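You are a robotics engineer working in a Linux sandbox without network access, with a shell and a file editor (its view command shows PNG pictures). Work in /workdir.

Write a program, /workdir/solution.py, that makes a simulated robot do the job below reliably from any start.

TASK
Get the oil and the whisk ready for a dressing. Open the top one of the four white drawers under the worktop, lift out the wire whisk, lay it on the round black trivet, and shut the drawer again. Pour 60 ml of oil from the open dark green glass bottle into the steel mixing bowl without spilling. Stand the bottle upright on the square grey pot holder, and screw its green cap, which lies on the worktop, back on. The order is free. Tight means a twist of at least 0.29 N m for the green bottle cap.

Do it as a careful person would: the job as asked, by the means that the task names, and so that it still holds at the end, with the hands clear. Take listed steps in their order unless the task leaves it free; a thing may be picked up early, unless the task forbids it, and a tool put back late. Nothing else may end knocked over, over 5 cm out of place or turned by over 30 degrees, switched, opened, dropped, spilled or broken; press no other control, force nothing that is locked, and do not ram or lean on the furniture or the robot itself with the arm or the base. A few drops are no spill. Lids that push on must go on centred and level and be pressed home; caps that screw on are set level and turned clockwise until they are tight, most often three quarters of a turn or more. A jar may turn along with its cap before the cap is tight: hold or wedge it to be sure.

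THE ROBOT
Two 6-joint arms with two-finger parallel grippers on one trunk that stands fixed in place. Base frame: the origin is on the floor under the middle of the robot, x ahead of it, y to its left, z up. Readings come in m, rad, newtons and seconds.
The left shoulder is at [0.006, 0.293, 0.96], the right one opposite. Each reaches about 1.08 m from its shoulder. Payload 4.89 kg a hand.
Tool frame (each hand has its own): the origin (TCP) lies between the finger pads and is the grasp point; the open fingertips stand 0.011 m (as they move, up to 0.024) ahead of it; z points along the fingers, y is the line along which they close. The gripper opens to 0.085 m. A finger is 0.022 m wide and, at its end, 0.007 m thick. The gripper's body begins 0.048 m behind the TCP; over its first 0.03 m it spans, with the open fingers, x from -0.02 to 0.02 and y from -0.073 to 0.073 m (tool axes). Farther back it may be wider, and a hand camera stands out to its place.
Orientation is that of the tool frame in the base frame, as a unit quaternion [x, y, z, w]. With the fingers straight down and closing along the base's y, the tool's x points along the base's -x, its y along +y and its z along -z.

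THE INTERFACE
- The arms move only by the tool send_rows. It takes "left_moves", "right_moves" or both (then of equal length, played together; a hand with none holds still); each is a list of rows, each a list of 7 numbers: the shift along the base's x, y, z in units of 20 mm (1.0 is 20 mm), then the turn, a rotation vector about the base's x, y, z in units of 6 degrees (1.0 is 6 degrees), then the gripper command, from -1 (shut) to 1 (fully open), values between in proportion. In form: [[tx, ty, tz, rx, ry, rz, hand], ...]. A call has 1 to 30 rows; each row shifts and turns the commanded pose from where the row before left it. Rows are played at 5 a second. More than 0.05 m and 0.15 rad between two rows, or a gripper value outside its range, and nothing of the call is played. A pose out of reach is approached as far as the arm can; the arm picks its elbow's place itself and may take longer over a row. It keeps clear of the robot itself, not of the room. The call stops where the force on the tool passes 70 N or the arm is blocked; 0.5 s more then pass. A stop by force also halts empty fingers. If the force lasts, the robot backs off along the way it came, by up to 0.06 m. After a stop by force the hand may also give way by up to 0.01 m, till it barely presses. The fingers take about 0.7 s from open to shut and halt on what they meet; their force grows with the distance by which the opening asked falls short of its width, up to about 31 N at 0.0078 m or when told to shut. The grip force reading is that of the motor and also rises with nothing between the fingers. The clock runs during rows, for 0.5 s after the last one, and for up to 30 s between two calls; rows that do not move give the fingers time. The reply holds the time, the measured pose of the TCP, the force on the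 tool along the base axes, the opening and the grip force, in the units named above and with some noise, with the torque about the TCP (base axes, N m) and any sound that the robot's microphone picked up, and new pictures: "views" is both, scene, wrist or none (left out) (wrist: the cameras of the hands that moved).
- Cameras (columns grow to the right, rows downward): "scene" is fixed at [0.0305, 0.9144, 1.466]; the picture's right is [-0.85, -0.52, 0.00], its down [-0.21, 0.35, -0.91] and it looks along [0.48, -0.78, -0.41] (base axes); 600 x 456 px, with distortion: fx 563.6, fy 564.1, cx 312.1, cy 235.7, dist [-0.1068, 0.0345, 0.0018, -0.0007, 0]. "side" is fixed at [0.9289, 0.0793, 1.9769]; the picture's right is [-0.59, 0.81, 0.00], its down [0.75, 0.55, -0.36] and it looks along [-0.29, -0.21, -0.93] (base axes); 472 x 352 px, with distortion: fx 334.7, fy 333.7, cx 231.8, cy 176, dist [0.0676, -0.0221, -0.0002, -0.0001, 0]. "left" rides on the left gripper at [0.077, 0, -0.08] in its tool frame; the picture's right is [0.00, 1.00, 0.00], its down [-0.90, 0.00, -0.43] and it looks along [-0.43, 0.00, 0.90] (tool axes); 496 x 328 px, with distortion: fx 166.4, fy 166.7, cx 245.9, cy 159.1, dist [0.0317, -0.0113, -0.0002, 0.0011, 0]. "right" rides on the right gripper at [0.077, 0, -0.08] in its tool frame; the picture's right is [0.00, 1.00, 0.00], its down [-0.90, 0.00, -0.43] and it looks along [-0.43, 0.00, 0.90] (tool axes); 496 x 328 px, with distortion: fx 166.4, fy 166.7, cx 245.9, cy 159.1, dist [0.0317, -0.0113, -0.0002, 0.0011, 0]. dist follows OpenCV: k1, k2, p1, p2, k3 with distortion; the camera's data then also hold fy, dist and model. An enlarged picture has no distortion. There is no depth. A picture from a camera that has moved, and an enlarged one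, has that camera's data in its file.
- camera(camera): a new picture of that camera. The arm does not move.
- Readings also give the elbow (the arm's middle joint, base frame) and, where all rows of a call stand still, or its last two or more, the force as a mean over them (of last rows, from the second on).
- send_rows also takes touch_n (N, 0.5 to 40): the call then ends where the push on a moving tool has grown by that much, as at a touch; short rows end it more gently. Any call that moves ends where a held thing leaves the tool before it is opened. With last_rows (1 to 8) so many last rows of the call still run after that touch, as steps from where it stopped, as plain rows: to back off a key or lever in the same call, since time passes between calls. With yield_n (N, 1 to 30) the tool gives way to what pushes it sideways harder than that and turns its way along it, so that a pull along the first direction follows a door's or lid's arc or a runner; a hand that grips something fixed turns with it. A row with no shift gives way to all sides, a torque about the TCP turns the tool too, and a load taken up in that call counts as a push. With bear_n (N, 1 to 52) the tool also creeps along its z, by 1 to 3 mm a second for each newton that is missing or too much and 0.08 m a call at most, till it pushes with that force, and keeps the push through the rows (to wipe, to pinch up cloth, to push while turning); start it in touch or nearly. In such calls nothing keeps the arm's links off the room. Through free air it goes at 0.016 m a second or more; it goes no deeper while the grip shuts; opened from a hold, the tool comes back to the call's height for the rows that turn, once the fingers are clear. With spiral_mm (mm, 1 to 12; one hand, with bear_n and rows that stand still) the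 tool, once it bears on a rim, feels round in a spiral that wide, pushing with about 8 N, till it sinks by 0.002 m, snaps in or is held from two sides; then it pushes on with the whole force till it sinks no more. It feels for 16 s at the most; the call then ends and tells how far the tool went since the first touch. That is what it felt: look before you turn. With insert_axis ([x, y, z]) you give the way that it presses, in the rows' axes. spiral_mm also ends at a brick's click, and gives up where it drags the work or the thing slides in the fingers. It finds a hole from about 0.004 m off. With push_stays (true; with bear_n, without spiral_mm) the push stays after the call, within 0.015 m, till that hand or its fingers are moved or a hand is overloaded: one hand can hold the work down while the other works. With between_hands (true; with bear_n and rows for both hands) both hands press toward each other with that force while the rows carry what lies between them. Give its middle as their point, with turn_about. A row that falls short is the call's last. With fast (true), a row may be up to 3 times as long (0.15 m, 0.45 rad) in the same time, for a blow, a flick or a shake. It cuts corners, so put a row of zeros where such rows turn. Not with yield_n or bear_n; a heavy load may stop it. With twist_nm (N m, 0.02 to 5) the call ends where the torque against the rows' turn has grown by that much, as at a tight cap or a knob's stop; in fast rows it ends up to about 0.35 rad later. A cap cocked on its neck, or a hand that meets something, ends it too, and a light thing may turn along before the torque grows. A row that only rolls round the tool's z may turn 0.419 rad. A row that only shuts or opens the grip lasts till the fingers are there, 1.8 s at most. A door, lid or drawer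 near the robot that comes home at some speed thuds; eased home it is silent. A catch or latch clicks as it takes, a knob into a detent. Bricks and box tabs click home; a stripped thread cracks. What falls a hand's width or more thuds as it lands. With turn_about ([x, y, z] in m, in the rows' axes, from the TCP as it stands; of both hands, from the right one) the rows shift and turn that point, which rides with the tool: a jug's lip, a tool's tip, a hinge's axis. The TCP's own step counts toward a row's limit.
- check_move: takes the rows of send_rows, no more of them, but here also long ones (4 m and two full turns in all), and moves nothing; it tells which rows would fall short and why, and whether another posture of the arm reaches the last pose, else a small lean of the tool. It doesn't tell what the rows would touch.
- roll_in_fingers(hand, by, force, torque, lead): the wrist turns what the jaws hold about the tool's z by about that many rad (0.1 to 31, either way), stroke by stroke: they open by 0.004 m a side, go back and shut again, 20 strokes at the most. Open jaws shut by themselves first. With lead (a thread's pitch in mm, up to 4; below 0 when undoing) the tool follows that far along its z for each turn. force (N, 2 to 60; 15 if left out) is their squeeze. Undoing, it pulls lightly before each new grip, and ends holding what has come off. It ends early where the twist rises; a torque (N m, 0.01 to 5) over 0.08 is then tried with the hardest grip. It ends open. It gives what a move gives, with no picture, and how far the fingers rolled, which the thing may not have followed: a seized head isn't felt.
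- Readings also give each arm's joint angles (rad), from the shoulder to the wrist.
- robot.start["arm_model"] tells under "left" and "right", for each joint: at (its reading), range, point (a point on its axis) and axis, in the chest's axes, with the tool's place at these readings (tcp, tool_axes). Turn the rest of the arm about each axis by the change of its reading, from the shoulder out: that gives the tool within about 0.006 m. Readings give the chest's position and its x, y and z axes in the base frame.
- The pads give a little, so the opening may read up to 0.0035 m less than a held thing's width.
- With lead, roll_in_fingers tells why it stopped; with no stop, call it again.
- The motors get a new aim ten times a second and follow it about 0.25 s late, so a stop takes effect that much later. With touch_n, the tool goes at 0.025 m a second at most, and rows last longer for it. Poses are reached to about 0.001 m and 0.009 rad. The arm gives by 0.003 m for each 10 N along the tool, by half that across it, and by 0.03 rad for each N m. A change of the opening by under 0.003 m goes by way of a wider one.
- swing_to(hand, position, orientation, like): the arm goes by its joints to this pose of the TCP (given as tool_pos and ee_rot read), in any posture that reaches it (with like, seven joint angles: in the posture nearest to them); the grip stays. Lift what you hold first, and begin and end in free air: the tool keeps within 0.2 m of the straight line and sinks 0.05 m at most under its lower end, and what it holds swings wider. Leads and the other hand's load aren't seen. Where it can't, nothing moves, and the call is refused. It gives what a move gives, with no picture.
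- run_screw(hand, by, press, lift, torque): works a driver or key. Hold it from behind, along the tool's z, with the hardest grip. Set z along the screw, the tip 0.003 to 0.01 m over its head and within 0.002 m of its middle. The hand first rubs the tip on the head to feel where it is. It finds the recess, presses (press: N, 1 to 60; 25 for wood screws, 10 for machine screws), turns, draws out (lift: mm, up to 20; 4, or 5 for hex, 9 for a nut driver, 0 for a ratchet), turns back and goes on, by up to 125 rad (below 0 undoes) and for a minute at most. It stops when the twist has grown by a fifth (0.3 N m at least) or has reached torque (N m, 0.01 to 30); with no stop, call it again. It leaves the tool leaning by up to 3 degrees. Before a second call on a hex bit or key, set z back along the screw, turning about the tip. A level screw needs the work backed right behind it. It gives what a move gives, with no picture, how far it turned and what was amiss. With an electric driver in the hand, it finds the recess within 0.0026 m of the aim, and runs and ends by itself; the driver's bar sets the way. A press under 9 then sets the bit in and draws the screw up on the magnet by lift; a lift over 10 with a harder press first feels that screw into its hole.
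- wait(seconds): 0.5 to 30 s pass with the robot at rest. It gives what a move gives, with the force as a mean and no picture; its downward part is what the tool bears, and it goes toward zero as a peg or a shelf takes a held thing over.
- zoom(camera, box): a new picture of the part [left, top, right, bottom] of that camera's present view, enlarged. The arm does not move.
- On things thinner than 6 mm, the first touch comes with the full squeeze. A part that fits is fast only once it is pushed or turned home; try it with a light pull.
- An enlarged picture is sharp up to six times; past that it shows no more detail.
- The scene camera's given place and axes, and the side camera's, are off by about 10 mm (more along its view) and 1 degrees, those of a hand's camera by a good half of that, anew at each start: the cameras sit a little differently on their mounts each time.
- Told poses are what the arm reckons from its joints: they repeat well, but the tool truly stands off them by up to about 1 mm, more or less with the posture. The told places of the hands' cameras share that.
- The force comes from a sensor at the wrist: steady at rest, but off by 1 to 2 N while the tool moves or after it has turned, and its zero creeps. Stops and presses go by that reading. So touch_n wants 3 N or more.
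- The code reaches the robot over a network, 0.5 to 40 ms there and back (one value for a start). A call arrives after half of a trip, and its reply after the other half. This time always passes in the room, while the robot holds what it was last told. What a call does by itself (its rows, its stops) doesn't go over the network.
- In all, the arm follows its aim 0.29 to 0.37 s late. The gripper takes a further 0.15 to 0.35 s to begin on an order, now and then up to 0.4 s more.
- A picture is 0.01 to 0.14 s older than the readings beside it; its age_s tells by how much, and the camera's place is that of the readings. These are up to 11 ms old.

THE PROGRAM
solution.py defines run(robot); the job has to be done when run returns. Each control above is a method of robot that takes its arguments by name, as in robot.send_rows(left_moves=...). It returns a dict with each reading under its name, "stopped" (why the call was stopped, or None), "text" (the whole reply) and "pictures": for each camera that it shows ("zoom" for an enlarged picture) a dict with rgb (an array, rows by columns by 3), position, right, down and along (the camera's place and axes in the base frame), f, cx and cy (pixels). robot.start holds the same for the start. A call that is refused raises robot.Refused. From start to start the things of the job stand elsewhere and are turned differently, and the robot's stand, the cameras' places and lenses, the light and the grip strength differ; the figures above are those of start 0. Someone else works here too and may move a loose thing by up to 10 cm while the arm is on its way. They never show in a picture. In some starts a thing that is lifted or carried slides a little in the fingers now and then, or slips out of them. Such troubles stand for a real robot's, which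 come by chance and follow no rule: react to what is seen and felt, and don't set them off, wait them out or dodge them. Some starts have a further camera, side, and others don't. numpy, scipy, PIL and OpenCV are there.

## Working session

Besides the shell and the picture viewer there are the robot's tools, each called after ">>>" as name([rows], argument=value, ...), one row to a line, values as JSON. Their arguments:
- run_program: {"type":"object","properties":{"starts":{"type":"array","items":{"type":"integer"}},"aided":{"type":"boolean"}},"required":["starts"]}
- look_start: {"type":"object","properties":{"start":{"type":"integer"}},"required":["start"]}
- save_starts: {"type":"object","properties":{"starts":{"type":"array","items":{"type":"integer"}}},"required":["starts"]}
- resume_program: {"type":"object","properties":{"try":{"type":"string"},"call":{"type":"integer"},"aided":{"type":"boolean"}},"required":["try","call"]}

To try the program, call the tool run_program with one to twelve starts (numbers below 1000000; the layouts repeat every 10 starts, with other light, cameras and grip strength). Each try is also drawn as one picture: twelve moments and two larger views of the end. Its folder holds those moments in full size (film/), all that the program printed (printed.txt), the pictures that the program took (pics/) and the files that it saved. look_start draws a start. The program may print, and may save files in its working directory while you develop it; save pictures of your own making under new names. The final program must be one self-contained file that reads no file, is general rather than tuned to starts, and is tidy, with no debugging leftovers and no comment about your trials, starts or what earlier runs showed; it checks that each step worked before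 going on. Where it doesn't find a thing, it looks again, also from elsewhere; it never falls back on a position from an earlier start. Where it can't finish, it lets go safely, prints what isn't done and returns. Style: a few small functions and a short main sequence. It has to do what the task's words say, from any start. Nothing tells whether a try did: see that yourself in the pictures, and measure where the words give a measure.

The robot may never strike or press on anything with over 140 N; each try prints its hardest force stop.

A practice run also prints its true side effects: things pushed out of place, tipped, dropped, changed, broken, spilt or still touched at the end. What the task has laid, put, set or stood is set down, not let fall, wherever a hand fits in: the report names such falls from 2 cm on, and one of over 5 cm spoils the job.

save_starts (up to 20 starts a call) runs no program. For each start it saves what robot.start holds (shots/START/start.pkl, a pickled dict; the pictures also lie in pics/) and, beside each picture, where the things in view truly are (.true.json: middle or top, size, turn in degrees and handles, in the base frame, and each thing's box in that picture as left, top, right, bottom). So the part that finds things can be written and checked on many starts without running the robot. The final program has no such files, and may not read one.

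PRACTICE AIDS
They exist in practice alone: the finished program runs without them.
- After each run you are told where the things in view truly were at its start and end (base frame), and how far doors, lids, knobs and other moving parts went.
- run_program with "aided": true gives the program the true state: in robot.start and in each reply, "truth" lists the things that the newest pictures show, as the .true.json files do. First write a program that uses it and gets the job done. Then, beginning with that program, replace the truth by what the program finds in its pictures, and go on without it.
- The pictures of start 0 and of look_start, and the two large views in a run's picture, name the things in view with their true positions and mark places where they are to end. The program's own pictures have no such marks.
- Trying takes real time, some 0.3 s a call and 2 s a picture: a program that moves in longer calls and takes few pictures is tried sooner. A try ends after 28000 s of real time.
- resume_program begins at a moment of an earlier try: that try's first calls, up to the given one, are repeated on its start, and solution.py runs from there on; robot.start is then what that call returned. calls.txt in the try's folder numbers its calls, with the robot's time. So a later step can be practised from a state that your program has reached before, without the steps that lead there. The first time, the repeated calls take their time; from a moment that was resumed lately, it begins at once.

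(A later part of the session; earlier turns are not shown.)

```bash
cd /workdir/dev; cat view.py fit.py mount.py counter.py things.py
```

```text
MOUNT = pose(CAMERA, turn([0, -1, 0], np.radians(25.5)) @ turn(UP, np.pi / 2))


class View:
    """A hand camera's picture with its model; the mount is the camera's pose in the tool frame."""

    def __init__(self, picture, mount=MOUNT):
        self.rgb = np.array(picture["rgb"], np.float32)
        axes = Rotation.from_matrix(np.column_stack([picture[k] for k in ("right", "down", "along")])).as_matrix()
        self.tool = pose(picture["position"], axes) @ inv(MOUNT)
        self.frame = self.tool @ mount
        self.eye = self.frame[:3, 3]
        self.focal = np.array([picture["f"], picture.get("fy", picture["f"])])
        self.middle = np.array([picture["cx"], picture["cy"]]) - 0.5
        self.dist = np.array(picture.get("dist", np.zeros(5)), float)

    @property
    def light(self):
        return np.log(self.rgb.mean(2) + 10)

    def pixels(self, points):
        local = (np.asarray(points) - self.eye) @ self.frame[:3, :3]
        x, y = np.moveaxis(local[..., :2] / np.maximum(local[..., 2:], 1e-3), -1, 0)
        k1, k2, p1, p2, k3 = self.dist
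        r2 = np.minimum(x * x + y * y, 3.5)
        gain = 1 + r2 * (k1 + r2 * (k2 + r2 * k3)) + np.clip(2 * (p1 * y + p2 * x), -0.1, 0.1)
        return np.stack([x * gain + p2 * r2, y * gain + p1 * r2], -1) * self.focal + self.middle

    def shows(self, points):
        return np.isfinite(self.sample(points, self.rgb[..., 0]))

    def blank(self, centres, radii):
        """Take what lies behind these balls out of the picture."""
        rows, columns = np.mgrid[1.5:self.rgb.shape[0]:4, 1.5:self.rgb.shape[1]:4]
        hidden = behind(self.eye, self.eye + 2 * self.rays(np.dstack([columns, rows])), centres, radii)
        self.rgb[cv2.resize(np.uint8(hidden.reshape(rows.shape)), self.rgb.shape[1::-1]) > 0] = np.nan

    def rays(self, pixels):
        flat = ((np.asarray(pixels, float) - self.middle) / self.focal).reshape(-1, 1, 2)
        flat = cv2.undistortPoints(flat, np.eye(3), self.dist)[:, 0]
        return unit(np.column_stack([flat, np.ones(len(flat))])) @ self.frame[:3, :3].T

    def on_level(self, pixels, height):
        rays = self.rays(pixels)
        return self.eye + rays * (height - self.eye[2]) / rays[:, 2:]

    def sample(self, points, image=None):
        """The picture's values at points in the room; NaN outside it."""
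        at = self.pixels(points)
        image = self.rgb if image is None else image
        planes = [ndimage.map_coordinates(p, [at[..., 1], at[..., 0]], order=1, cval=np.nan) for p in np.moveaxis(np.atleast_3d(image), 2, 0)]
        return np.stack(planes, -1) if image.ndim == 3 else planes[0]


def grid(origin, first, second, step):
    """Points on a plane: each of the two directions comes as (vector, from, to)."""
    a, b = (np.arange(low, high + 1e-9, step)[:, None] * np.asarray(vector, float) for vector, low, high in (first, second))
    return np.asarray(origin) + a[:, None] + b[None]


def blur(image, sigma):
    return cv2.GaussianBlur(np.asarray(image, np.float32), (0, 0), sigma)


def placed(T, points):
    return np.asarray(points) @ T[:3, :3].T + T[:3, 3]


def behind(eye, points, centres, radii):
    """Which of the points the balls hide from the eye."""
    along = np.clip(unit(points - eye) @ (centres - eye).T, 0, norm(points - eye, axis=1)[:, None])
    return np.any(np.sum((centres - eye) ** 2, 1) - along ** 2 < radii ** 2, 1)


def outline(view, parts):
    """Points along the silhouette of convex parts, as weights of their corners, with its normals in the picture.

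    A part of two corners is a single edge, with the outside on its left.
    """
    flat = view.pixels(np.vstack(parts))
    ends = np.cumsum([len(part) for part in parts])
    weights, normals, owners, hulls = [], [], [], []
    for k, end in enumerate(ends):
        first = end - len(parts[k])
        hull = first + cv2.convexHull(flat[first:end].astype(np.float32), returnPoints=False)[:, 0]
        a, b = (hull, np.roll(hull, -1)) if end - first > 2 else np.array([[first], [first + 1]])
        along = np.concatenate([[0], np.cumsum(norm(flat[b] - flat[a], axis=1))])
        count = int(np.clip(along[-1] / 2, 4, 300))
        share, side = np.modf(np.interp((np.arange(count) + 0.3) / count * along[-1], along, np.arange(len(along))))
        side, out = side.astype(int), unit((flat[b] - flat[a] + 1e-9) @ [[0, -1], [1, 0]])
        weights.append((1 - share)[:, None] * np.eye(ends[-1])[a[side]] + share[:, None] * np.eye(ends[-1])[b[side]])
        normals.append(out[side])
        owners += [k] * count
        hulls.append((out, np.sum(out * flat[a], 1)))
    weights, normals = np.vstack(weights), np.vstack(normals)
    free = np.ones(len(weights), bool)
    for k, (out, offsets) in enumerate(hulls):
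        if len(out) > 2:
            free &= (np.array(owners) == k) | ((weights @ flat @ out.T - offsets).max(1) > 1)
    return weights[free], normals[free]


def edges_across(view, pixels, normals, reach):
    """How far along each normal the clearest edge lies, and how clear it is."""
    steps = np.arange(-reach - 2, reach + 2.1, 0.25)
    at = (pixels[:, None] + steps[:, None] * normals[:, None]).astype(np.float32)
    profiles = cv2.remap(view.rgb, at, None, cv2.INTER_LINEAR, borderValue=[np.nan] * 3)
    inside = np.isfinite(profiles).all((1, 2))
    profiles = np.nan_to_num(profiles) * inside[:, None, None]
    slopes = ndimage.gaussian_filter(profiles / np.sqrt(profiles.mean(1, keepdims=True) + 10), (1.2, 3, 0), order=(0, 1, 0), mode="nearest")
    slopes = 4 * norm(slopes, axis=2)
    peaks = (slopes >= np.roll(slopes, 1, 1)) & (slopes >= np.roll(slopes, -1, 1)) & (np.abs(steps) <= reach)
    best = (slopes * peaks * np.exp(-0.5 * (steps / (reach + 2)) ** 2)).argmax(1)
    before, peak, after = (slopes[np.arange(len(best)), best + k] * (best > 0) for k in (-1, 0, 1))
    return steps[best] + 0.125 * (after - before) / (2 * peak - before - after + 1e-9), np.clip(peak / 0.6 - 0.3, 0, 1)


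def traced(view, shape, values, doubt):
    """The visible silhouette: its pixels, its normals and how the pixels shift with each value."""
    parts = shape(values)
    weights, normals = outline(view, parts)
    seen = view.shows(weights @ np.vstack(parts))
    pixels, *others = (view.pixels(weights[seen] @ np.vstack(shape(values + 0.01 * step))) for step in [0, *np.diag(doubt)])
    return pixels, normals[seen], 100 * np.stack(others - pixels, -1)


def search(views, marks, shape, values, doubt):
    """The values, within about twice the doubt, for which the marks fall off most across the silhouette, and by how much."""
    rng = np.random.default_rng(0)
    for spread in (2, 0.7, 0.2):
        tries, falls = rng.uniform(-spread, spread, (1200, len(values))), [np.zeros((1200, 1))]
        for view, mark in zip(views, marks):
            pixels, normals, shifts = traced(view, shape, np.array(values), doubt)
            if len(pixels):
                width = 1 + 0.05 * spread * norm(shifts) / len(pixels) ** 0.5
                slopes = np.dstack(np.gradient(blur(np.nan_to_num(mark), width))[::-1])
                slopes = cv2.remap(slopes, (pixels + np.moveaxis(shifts @ tries.T, 2, 0)).astype(np.float32), None, cv2.INTER_LINEAR)
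                falls.append(np.tanh(-5 * width * np.einsum("tni,ni->tn", slopes, normals)))
        scores = np.hstack(falls).mean(1)
        values = values + doubt * tries[scores.argmax()]
    return values, scores.max()


def fit(views, shape, start, doubt):
    """The values for which the shape's silhouette lies on the pictures' edges, and the share of it that does."""
    start, doubt = np.array(start, float), np.array(doubt, float)
    values = start
    for reach in (3, 3, 2, 2):
        traces = [traced(view, shape, values, doubt) for view in views]
        slopes = np.vstack([np.einsum("ni,nij->nj", normals, shifts) for _, normals, shifts in traces])
        if len(slopes) < 12:
            return values, 0.0
        offsets, clarity = np.hstack([edges_across(view, *trace[:2], reach) for view, trace in zip(views, traces) if len(trace[0])])
        step = np.zeros(len(values))
        for scale in (reach / 2, reach / 4, reach / 4):
            trust = clarity / (scale + (offsets - slopes @ step) ** 2 / scale) ** 2
            step = np.linalg.solve(slopes.T * trust @ slopes + np.eye(len(step)), slopes.T @ (trust * offsets) - (values - start) / doubt)
        values = values + doubt * step
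    return values, np.mean(clarity * (np.abs(offsets - slopes @ step) < 1.2))


GRIPPER_EDGES = np.reshape([[10.1, 43.53, 8.23, 10.32, 48.54, 8.03], [-5, 43, 10.83, 5, 43, 10.83],
                            [-11.29, 42.98, -24, -11.43, 43.05, 3], [6.99, 56.28, -12.02, 6.94, 56.35, -22.02],
                            [7.13, 61.5, -31.9, 7.11, 65.52, -33.33], [11.95, 73.93, -45.15, 11.82, 72.4, -58.38],
                            [10.08, 10.31, -49.1, 10.06, 14.81, -49.1]], (-1, 2, 3)) / 1000


def find_mount(whole, halves):
    """Where the camera truly sits on the hand, from the outline of the open gripper, and how well that fits."""
    mount = lambda x: MOUNT @ pose(x[:3], turn(x[3:], 1))

    def gripper(x):
        seems = whole.frame @ inv(mount(x))
        return [placed(seems, edge[::side] * [1, side, 1]) for side in (-1, 1) for edge in GRIPPER_EDGES]

    shifted = lambda shift: gripper([*shift, 0, 0, 0])
    shift, _ = max((search([whole], [-whole.light], shifted, [0, 0, z], [0.007, 0.007, 0.003]) for z in np.linspace(-0.016, 0.016, 5)), key=lambda f: f[1])
    x, _ = search(halves, [-half.light for half in halves], gripper, [*shift, 0, 0, 0], [0.0004] * 3 + [0.005] * 3)
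    x, share = fit(halves, gripper, x, [0.004] * 3 + [0.02] * 3)
    return mount(x), share


WORKTOP, HANDLE = 0.87, 0.762


def standing(x, y, yaw=0.0, z=WORKTOP):
    return pose([x, y, z], turn(UP, yaw))


def ring(radius, z, square=0.0, count=32):
    """A level circle, or a square of that half side more with the circle for its corners."""
    angles = (np.arange(count) + 0.5) * 2 * np.pi / count
    around = np.column_stack([np.cos(angles), np.sin(angles), 0 * angles])
    return radius * around + square * np.sign(around) + z * UP


def front_shape(x):
    """The worktop's edge and the joint beside the drawers."""
    faces = [product([0.0135], [-0.25, 0.7], [0.834, 0.8675]), product([0.03], [0.244, 0.251], [0.3, 0.8])]
    return [placed(standing(*x, z=0), list(face)) for face in faces]


def find_front(view):
    """The frame of the cupboards' front, under the middle of the drawers' handles, and how clearly it shows."""
    light = view.light
    depths, lengths, azimuths = np.arange(0.25, 1.1, 0.006), np.arange(-1.2, 1.2, 0.01), np.radians(np.arange(-90, 91, 1.5))
    scores = []
    for azimuth in azimuths:
        edge = depths[:, None, None] * heading(azimuth) + lengths[::3, None] * heading(azimuth + np.pi / 2) + 0.83 * UP
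        under, below, over = (view.sample(edge + z * UP, light) for z in (-0.025, -0.14, 0.02))
        scores.append(np.nansum(np.clip(np.minimum(under, below) - over, -0.1, 0.8), 1) * (depths > view.eye @ heading(azimuth) + 0.1))
    i, j = np.unravel_index(np.argmax(scores), np.shape(scores))
    feet = (depths[j] - 0.012) * heading(azimuths[i]) + lengths[:, None] * heading(azimuths[i] + np.pi / 2)
    strips = np.array([view.sample(feet[:, None] + (HANDLE - 0.135 * k + np.linspace(-0.04, 0.04, 21))[:, None] * UP, light) for k in range(4)])
    barred = np.nan_to_num(np.clip(strips.std(2), 0, 0.1), nan=0.03).mean(0)
    foot = feet[np.convolve(barred, np.repeat([-1, 1, 1, -1], 10)[1:], "same").argmax()]
    return np.array([*foot[:2], azimuths[i]]), np.max(scores) * 0.03 / 0.8


def tints(view, F):
    """Lightness, redness and blueness, each against those of the bare worktop."""
    logs = np.log(blur(view.rgb, 0.7) + 8) @ np.array([[1, 1, 1], [3, -3, 0], [0, -3, 3]]).T / 3
    worktop = view.sample(placed(F, grid(WORKTOP * UP, ([1, 0, 0], 0.02, 0.35), ([0, 1, 0], -0.2, 0.9), 0.01)), logs).reshape(-1, 3)
    return logs - np.ma.median(np.ma.masked_invalid(worktop), 0).filled(np.nan)


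def solid(*rings):
    return np.vstack([ring(*r) for r in rings])


class Thing:
    """A kind of thing on the worktop: its convex parts, its tint, and points where that tint does and doesn't show."""

    def __init__(self, name, parts, tint, spread, inside, around, square=False, vague=1e-4):
        self.name, self.parts, self.tint, self.spread, self.inside, self.around = name, parts, tint, spread, inside, around
        self.yaws, self.vague = np.radians(range(0, 90, 15)) if square else [0.0], vague

    def columns(self, place):
        return [column(place[:3, 3], norm(part[:, :2], axis=1).max(), part[:, 2].max()) for part in self.parts]

    def marks(self, view, F):
        return np.exp(-0.5 * np.sum(((tints(view, F) - self.tint) / self.spread) ** 2, 2))

    def likeness(self, view, marks, feet):
        inside, around = (np.ma.masked_invalid(view.sample(feet[..., None, :] + points, marks)) for points in (self.inside, self.around))
        return np.ma.masked_where(inside.count(-1) < 0.6 * len(self.inside), inside.mean(-1) - around.mean(-1))

    def find(self, views, F, feet):
        """Its pose, if it stands near one of a grid of places, or None."""
        marks = [self.marks(view, F) for view in views]
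        scores = np.ma.array([self.likeness(*seen, feet) for seen in zip(views, marks)]).mean(0).filled(0)
        x, y, z = feet.reshape(-1, 3)[scores.argmax()]
        shape = lambda values: [placed(standing(*values[:3], z=z), values[3] * part) for part in self.parts]
        starts = [search(views, marks, shape, [x, y, yaw, 1], [0.006, 0.006, 0.07, self.vague]) for yaw in self.yaws]
        values, share = fit(views, shape, max(starts, key=lambda start: start[1])[0], [0.004, 0.004, 0.1, self.vague])
        log(self.name, len(views), round(scores.max(), 2), round(share, 2), values)
        return standing(*values[:3], z=z) if scores.max() > 0.25 and share > 0.4 else None


BOTTLE = Thing("bottle", [solid((0.015, 0.002, 0.0192), (0.015, 0.2007, 0.0192), (0.0254, 0.2085, 0.0072), (0.0157, 0.229)), solid((0.0138, 0.229), (0.0132, 0.2918))],
               (-0.74, -0.04, -0.41), (0.3, 0.09, 0.15), solid(*[(0.012, z, 0, 4) for z in np.arange(0.01, 0.24, 0.02)]), ring(0.065, 0, 0, 12), square=True)
CAP = Thing("cap", [solid((0.0163, 0), (0.0163, 0.0217))], (-0.1, -0.27, -0.38), (0.5, 0.1, 0.18), solid((0.008, 0.006, 0, 6), (0.008, 0.02, 0, 6)), ring(0.04, 0, 0, 12))
BOWL = Thing("bowl", [solid((0.11, 0.1035), (0.11, 0.105))], (0.6, 0.07, -0.22), (0.4, 0.08, 0.12), solid((0.07, 0.105, 0, 12), (0.098, 0.105)), ring(0.125, 0.105))
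HOLDER = Thing("pot holder", [solid((0.026, 0.006, 0.051), (0.026, 0.01, 0.051))], (0.8, 0.04, -0.17), (0.28, 0.07, 0.13), solid((0.03, 0.01, 0, 8), (0.066, 0.01, 0, 16)), ring(0.11, 0.01), square=True, vague=0.02)
TRIVET = Thing("trivet", [solid((0.0896, 0.014), (0.0896, 0.018))], (-0.22, 0.055, -0.06), (0.22, 0.05, 0.09), solid((0.03, 0.017, 0, 11), (0.055, 0.017, 0, 17), (0.08, 0.017)), ring(0.108, 0.01), vague=0.04)

WHISK_PROFILE = np.array([[-0.135, 0.01], [-0.02, 0.01], [-0.018, 0.006], [0.06, 0.023], [0.098, 0.028], [0.125, 0.022], [0.143, 0.008]])


def whisk_axis(x):
    """Points along the whisk as it lies on a level; its own x runs from its middle towards the wires."""
    return np.multiply.outer(x, [1, 0, 0.07]) + 0.0195 * UP


def find_whisk(view, floor, contrast):
    """The whisk's pose on a floor, given as a fine grid, against which it is lighter or darker by the contrast; or None."""
    step = norm(floor[1, 0] - floor[0, 0])
    marks = view.sample(floor + 0.02 * UP, blur(view.light, 0.6)) / contrast
    seen = np.isfinite(marks)
    marks = marks[tuple(ndimage.distance_transform_edt(~seen, return_distances=False, return_indices=True))]
    for operation, size in ((cv2.MORPH_TOPHAT, 0.034), (cv2.MORPH_CLOSE, 0.014), (cv2.MORPH_OPEN, 0.014)):
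        marks = cv2.morphologyEx(marks, operation, cv2.getStructuringElement(cv2.MORPH_ELLIPSE, [round(size / step)] * 2))
    marks = np.where(seen, np.clip(marks - 0.3, 0, 1) - 0.3, 0)
    offsets, found = grid(np.zeros(3), *[(unit(floor[k] - floor[0, 0]), -0.17, 0.17) for k in ((1, 0), (0, 1))], step), []
    for yaw in np.radians(range(0, 360, 2)):
        inside = np.abs(offsets @ heading(yaw + np.pi / 2)) < np.interp(offsets @ heading(yaw), *WHISK_PROFILE.T, left=-1, right=-1)
        around = (cv2.distanceTransform(np.uint8(~inside), cv2.DIST_L2, 3) < 0.016 / step) & ~inside
        scores = cv2.filter2D(marks, -1, inside / inside.sum() - around / around.sum(), borderType=cv2.BORDER_CONSTANT)
        found.append((scores.max(), pose(floor.reshape(-1, 3)[scores.argmax()], turn(UP, yaw))))
    score, W = max(found, key=lambda f: f[0])
    log("whisk", score, max(s for s, V in found if V[:3, 0] @ W[:3, 0] < 0.8), W[:3, 3], np.degrees(yaw_of(W)))
    return W if score > 0.45 else None
```

```bash
cd /workdir/dev; cat arm.py cell.py survey.py
```

```text
class Arm:
    def __init__(self, cell, hand):
        self.cell, self.hand, self.mount = cell, hand, MOUNT
        self.opening, self.way_out = OPEN, []
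        self.held, self.load, self.origin = None, np.zeros((0, 4)), []

    def read(self, name):
        return np.array(self.cell.state[f"{self.hand}_{name}"])

    @property
    def joints(self):
        return np.delete(self.read("joint angles"), 2)

    @property
    def pose(self):
        return pose(self.read("tool_pos"), fk(self.hand, self.joints)[0][0, :3, :3])

    @property
    def other(self):
        return next(arm for arm in self.cell.arms if arm is not self)

    def balls(self, q, load=None, opening=None):
        """Centres, for each posture, and radii of balls that cover the arm, the hand and its load."""
        T, links = fk(self.hand, q)
        tool = np.vstack([hand_balls(max(self.opening, self.read("width")) if opening is None else opening), self.load if load is None else load])
        centres = [np.linspace(links[:, a], links[:, b], n, axis=1) for a, b, n, _ in LINKS]
        centres.append(T[:, None, :3, 3] + np.einsum("nij,kj->nki", T[:, :3, :3], tool[:, :3]))
        return np.concatenate(centres, 1), np.concatenate([[r] * n for _, _, n, r in LINKS] + [tool[:, 3]])

    def swept(self, q=None):
        centres, radii = self.balls(self.joints if q is None else q)
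        return centres.reshape(-1, 3), np.tile(radii, len(centres))

    def clearances(self, q, ignore=(), other=None, **shape):
        """For each posture the gap to the room and to the other arm, as it stands or in the given postures."""
        centres, radii = self.balls(q, **shape)
        theirs, sizes = self.other.swept(other)
        gaps = [distance_to(o, centres) for name, blocks in self.cell.obstacles.items() if name not in ignore for o in blocks]
        gaps.append((cdist(centres.reshape(-1, 3), theirs) - sizes - 0.01).min(1).reshape(len(centres), -1))
        return np.min(gaps - radii, (0, 2))

    def ease(self, poses, **options):
        """How comfortably the arm passes through the poses, in metres to spare; below zero where it can't."""
        q = ik(self.hand, poses)
        if np.isnan(q).any() or np.abs(np.diff(q, axis=0)).max(initial=0) > 1.2:
            return -1.0
        return min(self.clearances(q, **options).min(), 0.005 + 0.1 * leeway(q).min())

    def row(self, shift=(0, 0, 0), spin=(0, 0, 0)):
        return [*(np.array(shift) / 0.02).tolist(), *(np.degrees(spin) / 6).tolist(), float(2 * self.opening / OPEN - 1)]

    def play(self, rows, **options):
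        """Send the rows; tell whether the touch or twist that was asked for ended them."""
        for k in range(0, len(rows), 30):
            reply = self.cell.call("send_rows", **{self.hand + "_moves": rows[k:k + 30]}, **options)
            felt = "as was asked" in (reply["stopped"] or "")
            if self.held and self.read("width") < 0.003:
                lost, self.held, self.load = self.held, None, self.load[:0]
                raise Trouble(f"the {lost} slipped out of the {self.hand} hand")
            if reply["stopped"] and not felt or "out of reach" in reply["text"]:
                raise Trouble(f"the {self.hand} arm fell short: {reply['stopped'] or 'out of reach'}")
            if felt:
                return True
        return False

    def follow(self, path, speed, **options):
        stops = paced(path, speed)
        return self.play([self.row(*difference(A, B)) for A, B in zip(stops, stops[1:])], **options)

    def move(self, *poses, speed=0.1, **options):
        return self.follow(line(self.pose, *poses), speed, **options)

    def grip(self, opening):
        self.opening = opening
        self.play([self.row()])
        return float(self.read("width"))

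    def route(self, goal, upright=False):
        """A path of poses to the goal that keeps off the room and the other arm, or None."""
        start, end = self.joints, ik(self.hand, goal)[0]
        if np.isnan(end).any():
            return None
        first, last = self.clearances(np.array([start, end])) - 0.002
        rng = np.random.default_rng(0)
        for spread in np.linspace(0, 1, 400) if last > -0.01 else ():
            path = upright_path(self.hand, self.pose, goal, rng, spread) if upright else joint_path(self.hand, start, end, rng, spread)
            q = ik(self.hand, path[1:])
            if np.abs(np.diff(q, axis=0, prepend=[start])).max() < 0.5:
                needed = np.minimum(first + 0.03 * np.abs(q - start).max(1), last + 0.03 * np.abs(q - end).max(1))
                if np.all(self.clearances(q) >= np.minimum(needed, 0.04 - 0.025 * spread)):
                    return [self.pose, *path[1:]]
        return None

    def go(self, *goals, upright=False):
        """Go to the first of the poses to which there is a clear way."""
        for goal in goals[:6]:
            path = self.route(goal, upright)
            if path is not None:
                return self.follow(path, 0.12 if self.held else 0.24)
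        raise Trouble(f"the {self.hand} arm finds no clear way")

    def park(self):
        at = mirrored(self.hand, pose([0.38, -0.42, 1.4]))[:3, 3]
        x, y, z = placed(self.cell.front, [0.2, 0.22, WORKTOP]) - at
        self.go(*[tool_pose(at, share * np.arctan2(y, x), np.arctan2(-z, np.hypot(x, y)) + 0.08) for share in (1, 0.8, 0.5, 0)])

    def viewpoints(self, points, distances, elevations, azimuths=range(-180, 180, 10), other=None):
        """Poses, the best first, from which the points show beside the fingers; the first distances and elevations are preferred."""
        target, goals, costs = np.mean(points, 0), [], []
        for (i, distance), (j, elevation), azimuth in product(enumerate(distances), enumerate(np.radians(elevations)), np.radians(azimuths)):
            T, sight = tool_pose([0, 0, 0], azimuth, elevation + 0.14), tool_pose([0, 0, 0], azimuth, elevation)[:3, 2]
            hidden = behind(target - distance * sight, points, *self.other.swept(other)).mean()
            for roll in np.radians([0, -40, 40, -80, 80]):
                goals.append(turned(moved(T, target - distance * sight - T[:3, :3] @ CAMERA), target, sight, roll))
                costs.append(0.6 * (i + j) + 10 * hidden if hidden < 0.5 else np.nan)
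        q = ik(self.hand, goals)
        costs = costs + norm((q - self.joints) * [1, 1, 0.7, 0.5, 0.5, 0.4], axis=1)
        order = np.argsort(costs)[:np.isfinite(costs).sum()]
        return list(islice((goals[k] for k in order if self.clearances(q[k], other=other) > 0.03), 6))

    def picture(self, box=None):
        reply = self.cell.call("camera", camera=self.hand) if box is None else self.cell.call("zoom", camera=self.hand, box=[int(b) for b in box])
        return View(reply["pictures"][self.hand if box is None else "zoom"], self.mount)

    def look(self, points):
        """A picture enlarged on the points, with the arms blanked out; None where they lie outside the view."""
        lens = View(self.cell.robot.start["pictures"][self.hand], self.mount)
        pixels, size = lens.pixels(placed(lens.tool @ inv(self.pose), points)).reshape(-1, 2), lens.rgb.shape[1::-1]
        middle, half = (pixels.max(0) + pixels.min(0)) / 2, np.maximum(np.ptp(pixels, axis=0) / 2, np.divide(size, 12))
        low, high = np.maximum(middle - half, 0), np.minimum(middle + half, size)
        if np.any(high - low < 30):
            return None
        view = self.picture([*low, *high] if np.all(high - low < np.multiply(size, 0.9)) else None)
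        own = np.vstack([hand_balls(self.read("width"))[1:], self.load])
        view.blank(placed(view.tool, own[:, :3]), own[:, 3])
        view.blank(*self.other.swept())
        return view

    def seize(self, name, way_in, lift, load, widths):
        """Go in, shut the fingers on a thing, check its width and lift it."""
        self.way_out, self.spread = [inv(way_in[-1]) @ T for T in way_in[-2::-1]], self.opening
        self.move(*way_in, speed=0.07)
        if not widths[0] < self.grip(0) < widths[1]:
            raise Trouble(f"the {self.hand} hand missed the {name}")
        self.held, self.load, self.origin = name, load, [way_in[-1], *lift]
        self.cell.obstacles.pop(name, None)
        self.move(*lift, speed=0.07)

    def set_down(self, goal):
        """Lower what is held till it is borne, a little before or after the goal."""
        self.move(moved(goal, 0.02 * UP), speed=0.06)
        if not self.move(moved(goal, -0.012 * UP), speed=0.012, touch_n=5):
            raise Trouble(f"nothing bears the {self.held}")

    def let_go(self):
        """Open the fingers and draw back the way they came in."""
        way_out, self.way_out, self.held, self.load = self.way_out, [], None, self.load[:0]
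        if way_out:
            self.grip(self.spread)
            self.move(*[self.pose @ T for T in way_out])


class Cell:
    """The two arms and what is known of the room."""

    def __init__(self, robot):
        self.robot, self.state = robot, dict(robot.start)
        self.arms = [Arm(self, "left"), Arm(self, "right")]
        self.front, self.places, self.drawn, self.poured = None, {}, 0.0, 0.0
        self.obstacles = {"robot": [block(np.eye(4), [-0.15, -0.57, 0.72], [0.172, 0.57, 0.812]), column([-0.1, 0, 0], 0.04, 2.0)],
                          "unseen": [block(np.eye(4), [0.35, -2, 0], [2, 2, 1.18])]}

    def call(self, control, **arguments):
        reply = getattr(self.robot, control)(**arguments)
        self.state.update(reply)
        return reply

    def holder(self, name):
        return next((arm for arm in self.arms if arm.held == name), None)

    def furnish(self, F):
        """The furniture, and room for whatever stands on the back of the worktop."""
        self.front = F
        self.obstacles.update(
            worktop=[block(F, [0.012, -0.27, 0.83], [0.8, 1.2, WORKTOP - 0.012]), block(F, [0.012, -0.27, 0.83], [0.03, 1.2, WORKTOP])],
            cupboards=[block(F, [0.03, -0.27, 0], [0.8, 1.2, 0.69]), block(F, [0.03, 0.25, 0], [0.8, 1.2, 0.86])],
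            room=[block(F, [0.1, -0.9, 0], [0.8, -0.28, 0.9]), block(F, [0.25, -0.9, 0], [0.8, -0.3, 1]), block(F, [0.8, -2, 0], [1, 2, 3]), block(F, [-2, 1.17, 0], [1, 1.4, 3])],
            clutter=[block(F, [0.3, -0.27, 0.87], [0.8, 1.2, 0.9]), block(F, [0.3, -0.2, 0.87], [0.8, 0.04, 0.945]), block(F, [0.56, -0.27, 0.87], [0.8, 0.08, 1.06])])

    def draw(self, out):
        """Note how far out the drawer is."""
        self.drawn = out
        self.obstacles["drawer"] = [block(self.front, [0.03 - out, -0.25, 0.69], [0.06 - out, 0.25, 0.83])] + [block(self.front, [0.03 - out, u - 0.01, 0.69], [0.1, u + 0.01, 0.815]) for u in (-0.22, 0.22)]
        self.obstacles["handle"] = [block(self.front, [-0.007 - out, -0.1, 0.75], [0.03 - out, 0.1, 0.77])]

    def put(self, thing, place):
        self.places[thing], self.obstacles[thing.name] = place, thing.columns(place)

    def around(self, place, reach, step):
        return grid(place[:3, 3], (self.front[:3, 0], -reach, reach), (self.front[:3, 1], -reach, reach), step)

    def spot(self, thing, feet):
        """Look for a thing near a grid of places from where the hands are."""
        corners = feet[::len(feet) - 1, ::feet.shape[1] - 1, None] + np.vstack(thing.parts)
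        views = [view for view in (arm.look(corners) for arm in self.arms) if view]
        return thing.find(views, self.front, feet) if views else None

    def locate(self, thing):
        """Find a thing where it was, else anywhere on the worktop, else from other places."""
        last, worktop = self.places.get(thing), placed(self.front, grid(WORKTOP * UP, ([1, 0, 0], 0.02, 0.7), ([0, 1, 0], -0.25, 1.0), 0.01))
        place = None if last is None else self.spot(thing, self.around(last, 0.03, 0.005))
        for arm, u in [(None, 0), *product([arm for arm in self.arms if not arm.held], (0.2, 0.55, -0.05))]:
            if place is not None:
                break
            if arm and (goals := arm.viewpoints(placed(self.front, [[0.2, u, WORKTOP]]), (0.55, 0.7), (50, 40))):
                arm.go(*goals)
            place = self.spot(thing, worktop)
            place = None if place is None else self.spot(thing, self.around(place, 0.03, 0.005))
        if place is None:
            raise Trouble(f"the {thing.name} isn't to be seen")
        if last is not None:
            place = place @ standing(0, 0, np.pi / 2 * np.round((yaw_of(last) - yaw_of(place)) / (np.pi / 2)), 0)
        self.put(thing, place)
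        return place

    def confirm(self, thing, arm, within=0.015):
        """Look again just before the arm acts on a thing; its plan holds only if little has changed."""
        last, there = self.places[thing], arm.pose
        shift, spin = difference(last, self.locate(thing))
        if norm(shift[:2]) > within or thing is BOTTLE and norm(spin) > 0.2 or norm(difference(there, arm.pose)[0]) > 0.01:
            raise Trouble(f"the {thing.name} isn't where it was")
        return self.places[thing]


def best(options, what):
    """The rest of the option with the highest score, if that is above zero."""
    score, *rest = max(options, key=lambda option: option[0], default=[0])
    log("plan", what, round(score, 4), [getattr(r, "hand", r) for r in rest if np.ndim(r) == 0])
    if score <= 0:
        raise Trouble(f"no arm can {what}")
    return rest


def merit(ease, enough, cost=0.0):
    """A plan's score: none without room to spare, and less for a cost."""
    return (min(ease, enough) - 0.003) * np.exp(-cost)


def calibrate(arm):
    """Find the camera's mount with the fingers against the wall; give the picture of the room from there."""
    for azimuth, pitch in ((0.3, 0.87), (-0.2, 0.75), (0.7, 0.65)):
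        arm.go(mirrored(arm.hand, tool_pose([0.42, -0.3, 1.38], azimuth, pitch)))
        arm.cell.call("wait", seconds=0.5)
        whole = arm.picture()
        height, width = whole.rgb.shape[:2]
        mount, share = find_mount(whole, [arm.picture([left, height / 2, left + width / 2, height]) for left in (0, width / 2)])
        log("mount", share, difference(MOUNT, mount))
        if share > 0.85:
            arm.mount = mount
            return
    raise Trouble(f"the {arm.hand} camera doesn't show its fingers clearly")


def find_counter(cell):
    for azimuth in (None, 0.8, -0.3):
        for arm in cell.arms if azimuth else ():
            arm.go(mirrored(arm.hand, tool_pose([0.36, -0.42, 1.38], azimuth, 0.95)))
        rough, length, arm = max(((*find_front(arm.picture()), arm) for arm in cell.arms), key=lambda f: f[1])
        view = arm.look(np.vstack(front_shape(rough)))
        if view and length > 0.4:
            values, _ = search([view], [-view.light], front_shape, rough, [0.01, 0.012, 0.03])
            values, share = fit([view], front_shape, values, [0.01, 0.01, 0.03])
            log("front", rough, length, values, share)
            if share > 0.75:
                return standing(*values, z=0)
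    raise Trouble("the drawers aren't to be seen")


def survey(cell):
    for arm in cell.arms:
        calibrate(arm)
    cell.furnish(find_counter(cell))
    cell.draw(0.0)
    for arm in cell.arms:
        arm.park()
    for thing in (BOTTLE, BOWL, HOLDER, TRIVET, CAP):
        cell.locate(thing)
    del cell.obstacles["unseen"]
```

```bash
cd /workdir/dev; cat drawer.py oil.py cap.py main0.py dbg.py
```

```text
DRAWER_FLOOR = 0.729
WHISK_BALLS = np.array([[*whisk_axis(x), np.interp(x, *WHISK_PROFILE.T)] for x in np.linspace(-0.135, 0.12, 10)])


def handle_pose(F, out, pitch, skew, side):
    at = placed(F, [-out, 0, HANDLE])
    G = tool_pose(at, yaw_of(F), pitch)
    return backed(G @ pose([0, 0, 0], turn([1, 0, 0], skew) @ turn(UP, side * np.pi / 2)), 0.006)


def handle_plans(cell, start, end):
    pitches, skews = np.radians([20, 30, 40, 50]), np.radians(range(-45, 46, 15))
    for arm, first, last, skew, side in product(cell.arms, pitches, pitches, skews, (-1, 1)):
        A, B = handle_pose(cell.front, start, first, skew, side), handle_pose(cell.front, end, last, skew, side)
        if (last - first) * (end - start) >= 0 and min(first, last) < 0.8:
            ease = arm.ease(line(backed(A, 0.035), A, B, backed(B, 0.035), step=0.08), ignore=["drawer", "handle"], opening=0.036)
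            yield merit(ease, 0.012, 0.3 * abs(skew) + 0.3 * abs(last - first)), arm, A, B


def slide_drawer(cell, end):
    """Take the top drawer by its handle to so far out; the last of the way home goes by feel."""
    arm, A, B = best(handle_plans(cell, cell.drawn, end), "move the drawer")
    start, inwards = cell.drawn, cell.front[:3, 0]
    arm.opening = 0.036
    arm.go(backed(A, 0.035))
    try:
        arm.seize("handle", [backed(A, 0.035), A], [B if end else moved(B, -0.012 * inwards)], np.zeros((0, 4)), (0.006, 0.018))
        home = not end and arm.move(moved(B, 0.012 * inwards), speed=0.01, touch_n=18)
    finally:
        bar = placed(arm.pose, [0, 0, 0.006])
        cell.draw(max(0.0, (cell.front[:3, 3] - bar) @ inwards) if arm.held or "handle" not in cell.obstacles else start)
        arm.let_go()
    if abs(cell.drawn - end) > 0.008 or not (end or home):
        raise Trouble("the drawer didn't follow")
    arm.park()


def open_drawer(cell):
    """As far as the trunk and the arms allow."""
    for out in np.arange(0.46, 0.2, -0.02):
        corners = placed(cell.front, [[0.03 - out, -0.25, 0.78], [0.03 - out, 0.25, 0.78]])
        if distance_to(cell.obstacles["robot"][0], corners).min() > 0.012 and any(plan[0] > 0.002 for plan in handle_plans(cell, 0, out)):
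            return slide_drawer(cell, out)
    raise Trouble("the drawer has no room to open")


def shut_drawer(cell):
    slide_drawer(cell, 0.0)


def pinch(point, floor, azimuth, pitch, lean=0.0):
    """A pose in which the fingertips shut on a point and stay just clear of the floor under it."""
    G = turned(tool_pose(point, azimuth, pitch), point, heading(azimuth), lean)
    lowest = placed(G, list(product((-0.009, 0.009), (-0.026, 0.026), [0.023])))[:, 2].min()
    return backed(G, (floor + 0.003 - lowest) / -G[2, 2])


def carried(grip, balls):
    """Balls of a thing's frame in that of the tool, whose pose in the thing's frame is the grip."""
    return np.column_stack([placed(inv(grip), balls[:, :3]), balls[:, 3]])


def see_whisk(cell, floor, contrast):
    """Look for the whisk from one place after another, and then once more, enlarged."""
    points = floor[::20, ::20].reshape(-1, 3)
    for distance, azimuths in ((0.5, range(-40, 41, 10)), (0.42, range(-90, -19, 10)), (0.42, range(20, 91, 10))):
        for arm in sorted(cell.arms, key=lambda arm: norm(arm.pose[:3, 3] - points.mean(0))):
            if goals := arm.viewpoints(points, distance - np.array([0, 0.05, 0.1]), (65, 75, 55), np.degrees(yaw_of(cell.front)) + azimuths):
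                arm.go(*goals)
                if (W := find_whisk(arm.look(floor), floor, contrast)) is not None:
                    W = find_whisk(arm.look(placed(W, list(product((-0.19, 0.19), (-0.07, 0.07), [0.02])))), floor, contrast)
                arm.park()
                if W is not None:
                    return W
    return None


def way_up(cell, W, grip):
    """From where the whisk lies, out from under the worktop and up above it."""
    G, depth = W @ grip, placed(inv(cell.front) @ W, WHISK_BALLS[:, :3])[:, 0] + WHISK_BALLS[:, 3]
    out = max(0.0, depth.max() + 0.02) * cell.front[:3, 0] * (W[2, 3] < WORKTOP)
    return [moved(G, 0.008 * UP), moved(G, 0.015 * UP - out), moved(G, (WORKTOP + 0.05 - W[2, 3]) * UP - out)]


def whisk_grips(cell, W):
    """By the handle where it can be reached, else by the wires."""
    stations = ((-0.045, 0), (-0.07, 0.2), (-0.032, 0.3), (-0.1, 0.6), (0.02, 1.5), (0.05, 1.7), (0.095, 2))
    for (x, cost), azimuth, pitch, lean in product(stations, (0, np.pi), np.radians(range(60, 136, 15)), (0, -0.2, 0.2, -0.4, 0.4)):
        grip = pinch(whisk_axis(x), 0, azimuth, pitch, lean)
        opening = min(OPEN, 2 * np.interp(x, *WHISK_PROFILE.T) + 0.024)
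        for arm in cell.arms:
            ease = arm.ease([backed(W @ grip, 0.05), W @ grip, *way_up(cell, W, grip)], ignore=["whisk", "trivet"], opening=opening)
            yield merit(ease, 0.02, cost + 2 * abs(lean) + 0.5 * abs(pitch - 1.5)), arm, grip, opening


def whisk_beds(cell, arm, grip):
    """Ways to lay the whisk on the trivet, its heavy handle a little inward and its ends away from the pot holder."""
    for yaw in np.radians(range(0, 360, 10)):
        W = standing(*cell.places[TRIVET][:2, 3], yaw, WORKTOP + 0.018) @ pose([0.015, 0, 0])
        ease = arm.ease([moved(W @ grip, 0.03 * UP), W @ grip, backed(W @ grip, 0.05)], ignore=["whisk", "trivet", "pot holder"], load=carried(grip, WHISK_BALLS), opening=0.045)
        apart = norm(placed(W, WHISK_BALLS[:, :3]) - cell.places[HOLDER][:3, 3], axis=1) - WHISK_BALLS[:, 3]
        yield merit(ease, 0.015, 20 * max(0, 0.14 - apart.min()) + 0.05 * norm(difference(arm.pose, W @ grip)[1])), W


def take_whisk(cell, W, floor, contrast):
    grips = sorted((option for option in whisk_grips(cell, W) if option[0] > 0), key=lambda option: -option[0])
    usable = (option for option in grips if any(score > 0 for score, _ in whisk_beds(cell, *option[1:3])))
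    arm, grip, opening = best(islice(usable, 1), "take the whisk")
    arm.opening = opening
    arm.go(backed(W @ grip, 0.05))
    now = find_whisk(arm.look(cell.around(W, 0.25, 0.1)), floor, contrast)
    log("again", None if now is None else difference(W, now))
    arm.seize("whisk", [backed(W @ grip, 0.05), W @ grip], way_up(cell, W, grip), carried(grip, WHISK_BALLS), (0.005, opening - 0.008))
    arm.hold = grip
    return arm


def move_whisk(cell):
    arm = cell.holder("whisk")
    if not arm:
        floor = placed(cell.front, grid([-cell.drawn, 0, DRAWER_FLOOR], ([1, 0, 0], 0.07, min(0.51, cell.drawn + 0.07)), ([0, 1, 0], -0.2, 0.2), 0.002))
        W = see_whisk(cell, floor, -0.15)
        if W is None:
            raise Trouble("the whisk isn't to be seen")
        arm = take_whisk(cell, W, floor, -0.15)
    last = cell.locate(TRIVET)
    W, = best(whisk_beds(cell, arm, arm.hold), "lay the whisk on the trivet")
    arm.go(moved(W @ arm.hold, 0.03 * UP), upright=True)
    cell.confirm(TRIVET, arm, 0.025)
    arm.set_down(W @ arm.hold)
    arm.let_go()
    cell.obstacles["whisk"] = [block(W, [-0.145, -0.03, 0], [0.145, 0.03, 0.025]), block(W, [0.03, -0.03, 0], [0.145, 0.03, 0.055])]
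    see_whisk(cell, cell.around(W, 0.22, 0.002), 0.45)


BOTTLE_BALLS = np.array([[0, 0, z, r] for z, r in [(0.036, 0.042), (0.075, 0.042), (0.115, 0.042), (0.155, 0.042), (0.19, 0.042), (0.245, 0.018), (0.278, 0.018)]])
BODY_GRIPS = [tool_pose(0.125 * UP - 0.005 * heading(azimuth), azimuth, 0.35) for azimuth in np.radians(range(0, 360, 90))]
NECK_GRIPS = [tool_pose(0.255 * UP - 0.008 * heading(azimuth), azimuth, pitch) for azimuth in np.radians(range(0, 360, 10)) for pitch in (0.1, 0.5, 0.9)]
BOTTLE_HEIGHT, HOLDER_HEIGHT = 0.292, 0.011


def level_back(G, distance):
    return moved(G, -distance * unit(G[:3, 2] * [1, 1, 0]))


def bottle_ease(arm, G):
    return arm.ease([level_back(G, 0.085), G, moved(G, 0.06 * UP)], ignore=["bottle", "pot holder"], load=np.zeros((0, 4)), opening=OPEN)


def tilted(bowl, towards, twist, tilt):
    """The tool's pose as the bottle tips sideways about its shoulder, till its mouth is over the middle of the bowl."""
    pivot = bowl[:3, 3] - 0.125 * heading(towards) + (0.168 + 0.15 * max(0, 1 - (tilt / 1.3) ** 2)) * UP
    R = turn(heading(towards + np.pi / 2), tilt) @ turn(UP, towards + twist)
    return pose(pivot - 0.182 * R[:, 2], R) @ BODY_GRIPS[0]


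def pour_plans(cell, arm):
    for towards, twist, side in product(np.radians(range(0, 360, 10)), np.radians(range(30, 106, 15)), (-1, 1)):
        tipped = partial(tilted, cell.places[BOWL], towards, side * twist)
        ease = arm.ease([tipped(tilt) for tilt in np.linspace(0, 1.8, 8)], ignore=["bottle"], load=carried(BODY_GRIPS[0], BOTTLE_BALLS), opening=0.07)
        yield merit(ease, 0.012, 1 - np.sin(twist)), tipped


def take_bottle(cell, arms, grips):
    B = cell.locate(BOTTLE)
    arm, grip = best(((merit(bottle_ease(arm, B @ grip), 0.04), arm, grip) for arm in arms for grip in grips), "take the bottle")
    arm.opening = OPEN
    arm.go(level_back(B @ grip, 0.085))
    G = cell.confirm(BOTTLE, arm) @ grip
    arm.hold = grip
    arm.seize("bottle", [level_back(G, 0.085), G], [moved(G, 0.06 * UP)], carried(grip, BOTTLE_BALLS), (0.064, 0.073) if grip[2, 3] < 0.2 else (0.023, 0.033))
    return arm


def put_bottle(cell, arm, suits=lambda B: 1.0):
    """Stand the held bottle on the pot holder, near its middle, turned as suits."""
    last = cell.locate(HOLDER)
    spots = [np.zeros(3), *ring(0.015, 0, count=8), *ring(0.028, 0, count=8)]
    stands = ((standing(*(last[:3, 3] + spot)[:2], yaw, WORKTOP + HOLDER_HEIGHT), norm(spot)) for spot in spots for yaw in np.radians(range(0, 360, 10)))
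    options = [(merit(bottle_ease(arm, B @ arm.hold), 0.04, 40 * off), B) for B, off in stands]
    B, = best(((score * suits(B), B) for score, B in options if score > 0), "stand the bottle on the pot holder")
    arm.go(moved(B @ arm.hold, 0.06 * UP), upright=True)
    cell.confirm(HOLDER, arm)
    arm.set_down(B @ arm.hold)
    arm.let_go()
    cell.put(BOTTLE, B)
    arm.park()


def fetch_bottle(cell):
    """The bottle's body in a hand that can pour; if none reaches it, the bottle is first stood where one does."""
    pourers = [arm for arm in cell.arms if any(score > 0 for score, _ in pour_plans(cell, arm))]
    suits = lambda B: max((merit(bottle_ease(arm, B @ grip), 0.03) for arm in pourers for grip in BODY_GRIPS), default=0)
    arm = cell.holder("bottle")
    if arm in pourers and arm.hold[2, 3] < 0.2:
        return arm
    if arm or suits(cell.locate(BOTTLE)) <= 0:
        direct = any(bottle_ease(arm, cell.places[BOTTLE] @ grip) > 0.005 for arm in cell.arms for grip in BODY_GRIPS)
        put_bottle(cell, arm or take_bottle(cell, cell.arms, BODY_GRIPS if direct else NECK_GRIPS), suits)
    return take_bottle(cell, pourers, BODY_GRIPS)


def ready_to_pour(cell, arm):
    """Bring the bottle over the bowl, and the other camera to where it sees the bowl's floor past it."""
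    floor = placed(cell.locate(BOWL), ring(0.06, 0.008))
    for score, tipped in sorted(pour_plans(cell, arm), key=lambda plan: -plan[0])[:40:4]:
        postures = ik(arm.hand, [tipped(tilt) for tilt in (0, 0.6, 1.1, 1.6)])
        if score > 0 and (goals := arm.other.viewpoints(floor, (0.5, 0.6, 0.7, 0.8, 0.9), (56, 50, 45, 41, 38), other=postures)):
            arm.go(tipped(0), upright=True)
            arm.other.go(*goals)
            cell.confirm(BOWL, arm, 0.02)
            return tipped
    raise Trouble("the bowl can't be both reached and watched")


def pour_oil(cell):
    cell.locate(BOWL)
    arm = fetch_bottle(cell)
    tipped = ready_to_pour(cell, arm)
    arm.move(*[tipped(t) for t in np.radians(range(10, 81, 10))])
    rim = placed(cell.places[BOWL], solid((0.115, 0.105), (0.06, 0)))
    last = 80
    for t in [84, 86, 87, 88, 89, 90, 90.5, 91, 91.5, 92, 92, 92, 92]:
        arm.play([arm.row(*difference(tipped(np.radians(last)), tipped(np.radians(t))))])
        last = t
        arm.other.look(rim)
    arm.move(*[tipped(t) for t in np.radians(range(80, -1, -10))])
    arm.other.look(rim)
    arm.other.park()


def stand_bottle(cell):
    if arm := cell.holder("bottle"):
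        put_bottle(cell, arm)
    shift, _ = difference(cell.locate(HOLDER), cell.locate(BOTTLE))


CAP_BALLS = np.array([[0, 0, 0.011, 0.018]])


def strokes(cell, arm, pitch):
    """Turns (from, by) that the hand can give the cap on the bottle."""
    mouth = cell.places[BOTTLE][:3, 3] + BOTTLE_HEIGHT * UP
    azimuths = np.radians(range(0, 360, 10))
    poses = np.array([[pinch(mouth + (z + 0.012) * UP, mouth[2] + z, azimuth, pitch) for z in (-0.025, 0.04)] for azimuth in azimuths])
    for k, count in product(range(36), (4, 6, 9, 12)):
        yield merit(arm.ease(poses[k - np.arange(count + 1)], ignore=["bottle"], opening=0.05), 0.025, -np.log(count)), azimuths[k], azimuths[count]


def cap_grips(cell):
    C = cell.places[CAP]
    for arm, pitch in product(cell.arms, np.radians([90, 80, 70, 62])):
        turning = max(score for score, *_ in strokes(cell, arm, pitch))
        for azimuth in np.radians(range(0, 360, 10)) if turning > 0 else ():
            grip = pinch(0.012 * UP, 0, azimuth, pitch)
            yield turning * merit(arm.ease([moved(C @ grip, 0.05 * UP), C @ grip], ignore=["cap", "pot holder"], opening=0.055), 0.03, -0.3 * pitch), arm, grip


def take_cap(cell):
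    C = cell.locate(CAP)
    arm, grip = best(cap_grips(cell), "take the cap to the bottle")
    arm.opening, arm.hold = 0.055, grip
    arm.go(moved(C @ grip, 0.05 * UP))
    G = cell.confirm(CAP, arm) @ grip
    arm.seize("cap", [moved(G, 0.035 * UP), G], [moved(G, 0.05 * UP)], carried(grip, CAP_BALLS), (0.029, 0.036))
    return arm


def cap_bottle(cell):
    cell.locate(BOTTLE)
    arm = cell.holder("cap") or take_cap(cell)
    pitch = np.arcsin(-arm.hold[2, 2])
    azimuth, sweep = best(strokes(cell, arm, pitch), "turn the cap")
    mouth = cell.locate(BOTTLE)[:3, 3] + BOTTLE_HEIGHT * UP
    over = lambda z, a: pinch(mouth + (z + 0.012) * UP, mouth[2] + z, a, pitch)
    arm.go(over(0.035, azimuth - sweep))
    box = mouth + solid((0.03, -0.03), (0.03, 0.06))
    arm.look(box)
    arm.move(over(0.035, azimuth - sweep / 2), over(0.035, azimuth), speed=0.2)
    arm.look(box)
    T = truth(cell); log(mouth, T['green bottle cap'], T['olive oil bottle'])
    mouth = np.array(T['olive oil bottle']['centre']) + 0.146 * UP
    d = (mouth - T['green bottle cap']['centre']) * [1, 1, 0]
    arm.move(moved(arm.pose, d - 0.03 * UP), speed=0.04)
    arm.look(box)
    arm.move(moved(arm.pose, -0.03 * UP), speed=0.01, touch_n=4)
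    arm.look(box); T = truth(cell); log(T['green bottle cap'], T['olive oil bottle'])
    arm.held = None
    for k in range(int(8 / sweep)):
        G = arm.pose
        arm.move(moved(G, -0.005 * UP), speed=0.02)
        felt = arm.follow([turned(arm.pose, mouth, UP, -a) for a in np.linspace(0, sweep, 20)], 0.15, twist_nm=0.5)
        cell.call("wait", seconds=0.5)
        arm.look(box); T = truth(cell); log(T['green bottle cap'], T['olive oil bottle'])
        arm.move(moved(arm.pose, 0.005 * UP), speed=0.03)
        arm.grip(0.05)
        if felt: break
        arm.follow([turned(arm.pose, mouth, UP, a) for a in np.linspace(0, sweep, 20)], 0.24)
        arm.grip(0)
    arm.let_go()
    arm.park()


def run(robot):
    cell = Cell(robot)
    for step in (survey, open_drawer, move_whisk, shut_drawer, pour_oil, stand_bottle, cap_bottle):
        log("=====", step.__name__)
        for attempt in range(2):
            try:
                step(cell)
                break
            except Trouble as e:
                log("TROUBLE", e); print(step.__name__, e)
                for arm in cell.arms:
                    if not arm.held: arm.let_go(); arm.park()


import pickle, json, time
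_logf=open('log.txt','w')
def log(*a,**k): print(*a,file=_logf,flush=True)
np.set_printoptions(precision=4,suppress=True,linewidth=170)
_call = Cell.call
LOG = []
def _logged(self, control, **a):
    t = time.time()
    r = _call(self, control, **a)
    LOG.append(1)
    if r.get('pictures'):
        pickle.dump({'pictures': r['pictures'], 'args': a, 'state': {k: v for k, v in self.state.items() if k != 'pictures'}}, open(f'call{len(LOG):03d}.pkl', 'wb'))
    if control in ('zoom', 'camera'):
        log(f'#{len(LOG)}', control, a.get('camera'), np.round(a.get('box', [])))
        return r
    h = self.last = a.get('hand') or ('left' if 'left_moves' in a else 'right' if 'right_moves' in a else getattr(self,'last','left'))
    extra = [l for l in r['text'].split('\n') if not l.startswith(('time_s', 'left_', 'right_', 'chest', 'left joints', 'right joints'))]
    log(f'#{len(LOG)}', r.get('time_s'), control[:4], h[0], len(a.get(h + '_moves', [])), *[r.get(f'{h}_{k}') for k in ('tool_pos', 'force', 'wrist_torque', 'width')], r['stopped'] or '', *extra, flush=True)
    return r
Cell.call = _logged
TRUTH = {}
def truth(cell):
    for t in cell.state.get('truth', []): TRUTH[t['name']] = t
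    return TRUTH
def true_front(T):
    d = T['top worktop drawer']; a = -unit(d['axis']); h = np.array(d['handles'][0]) + a * d['now']
    return pose(h * [1, 1, 0], np.column_stack([a, np.cross(UP, a), UP]))
```

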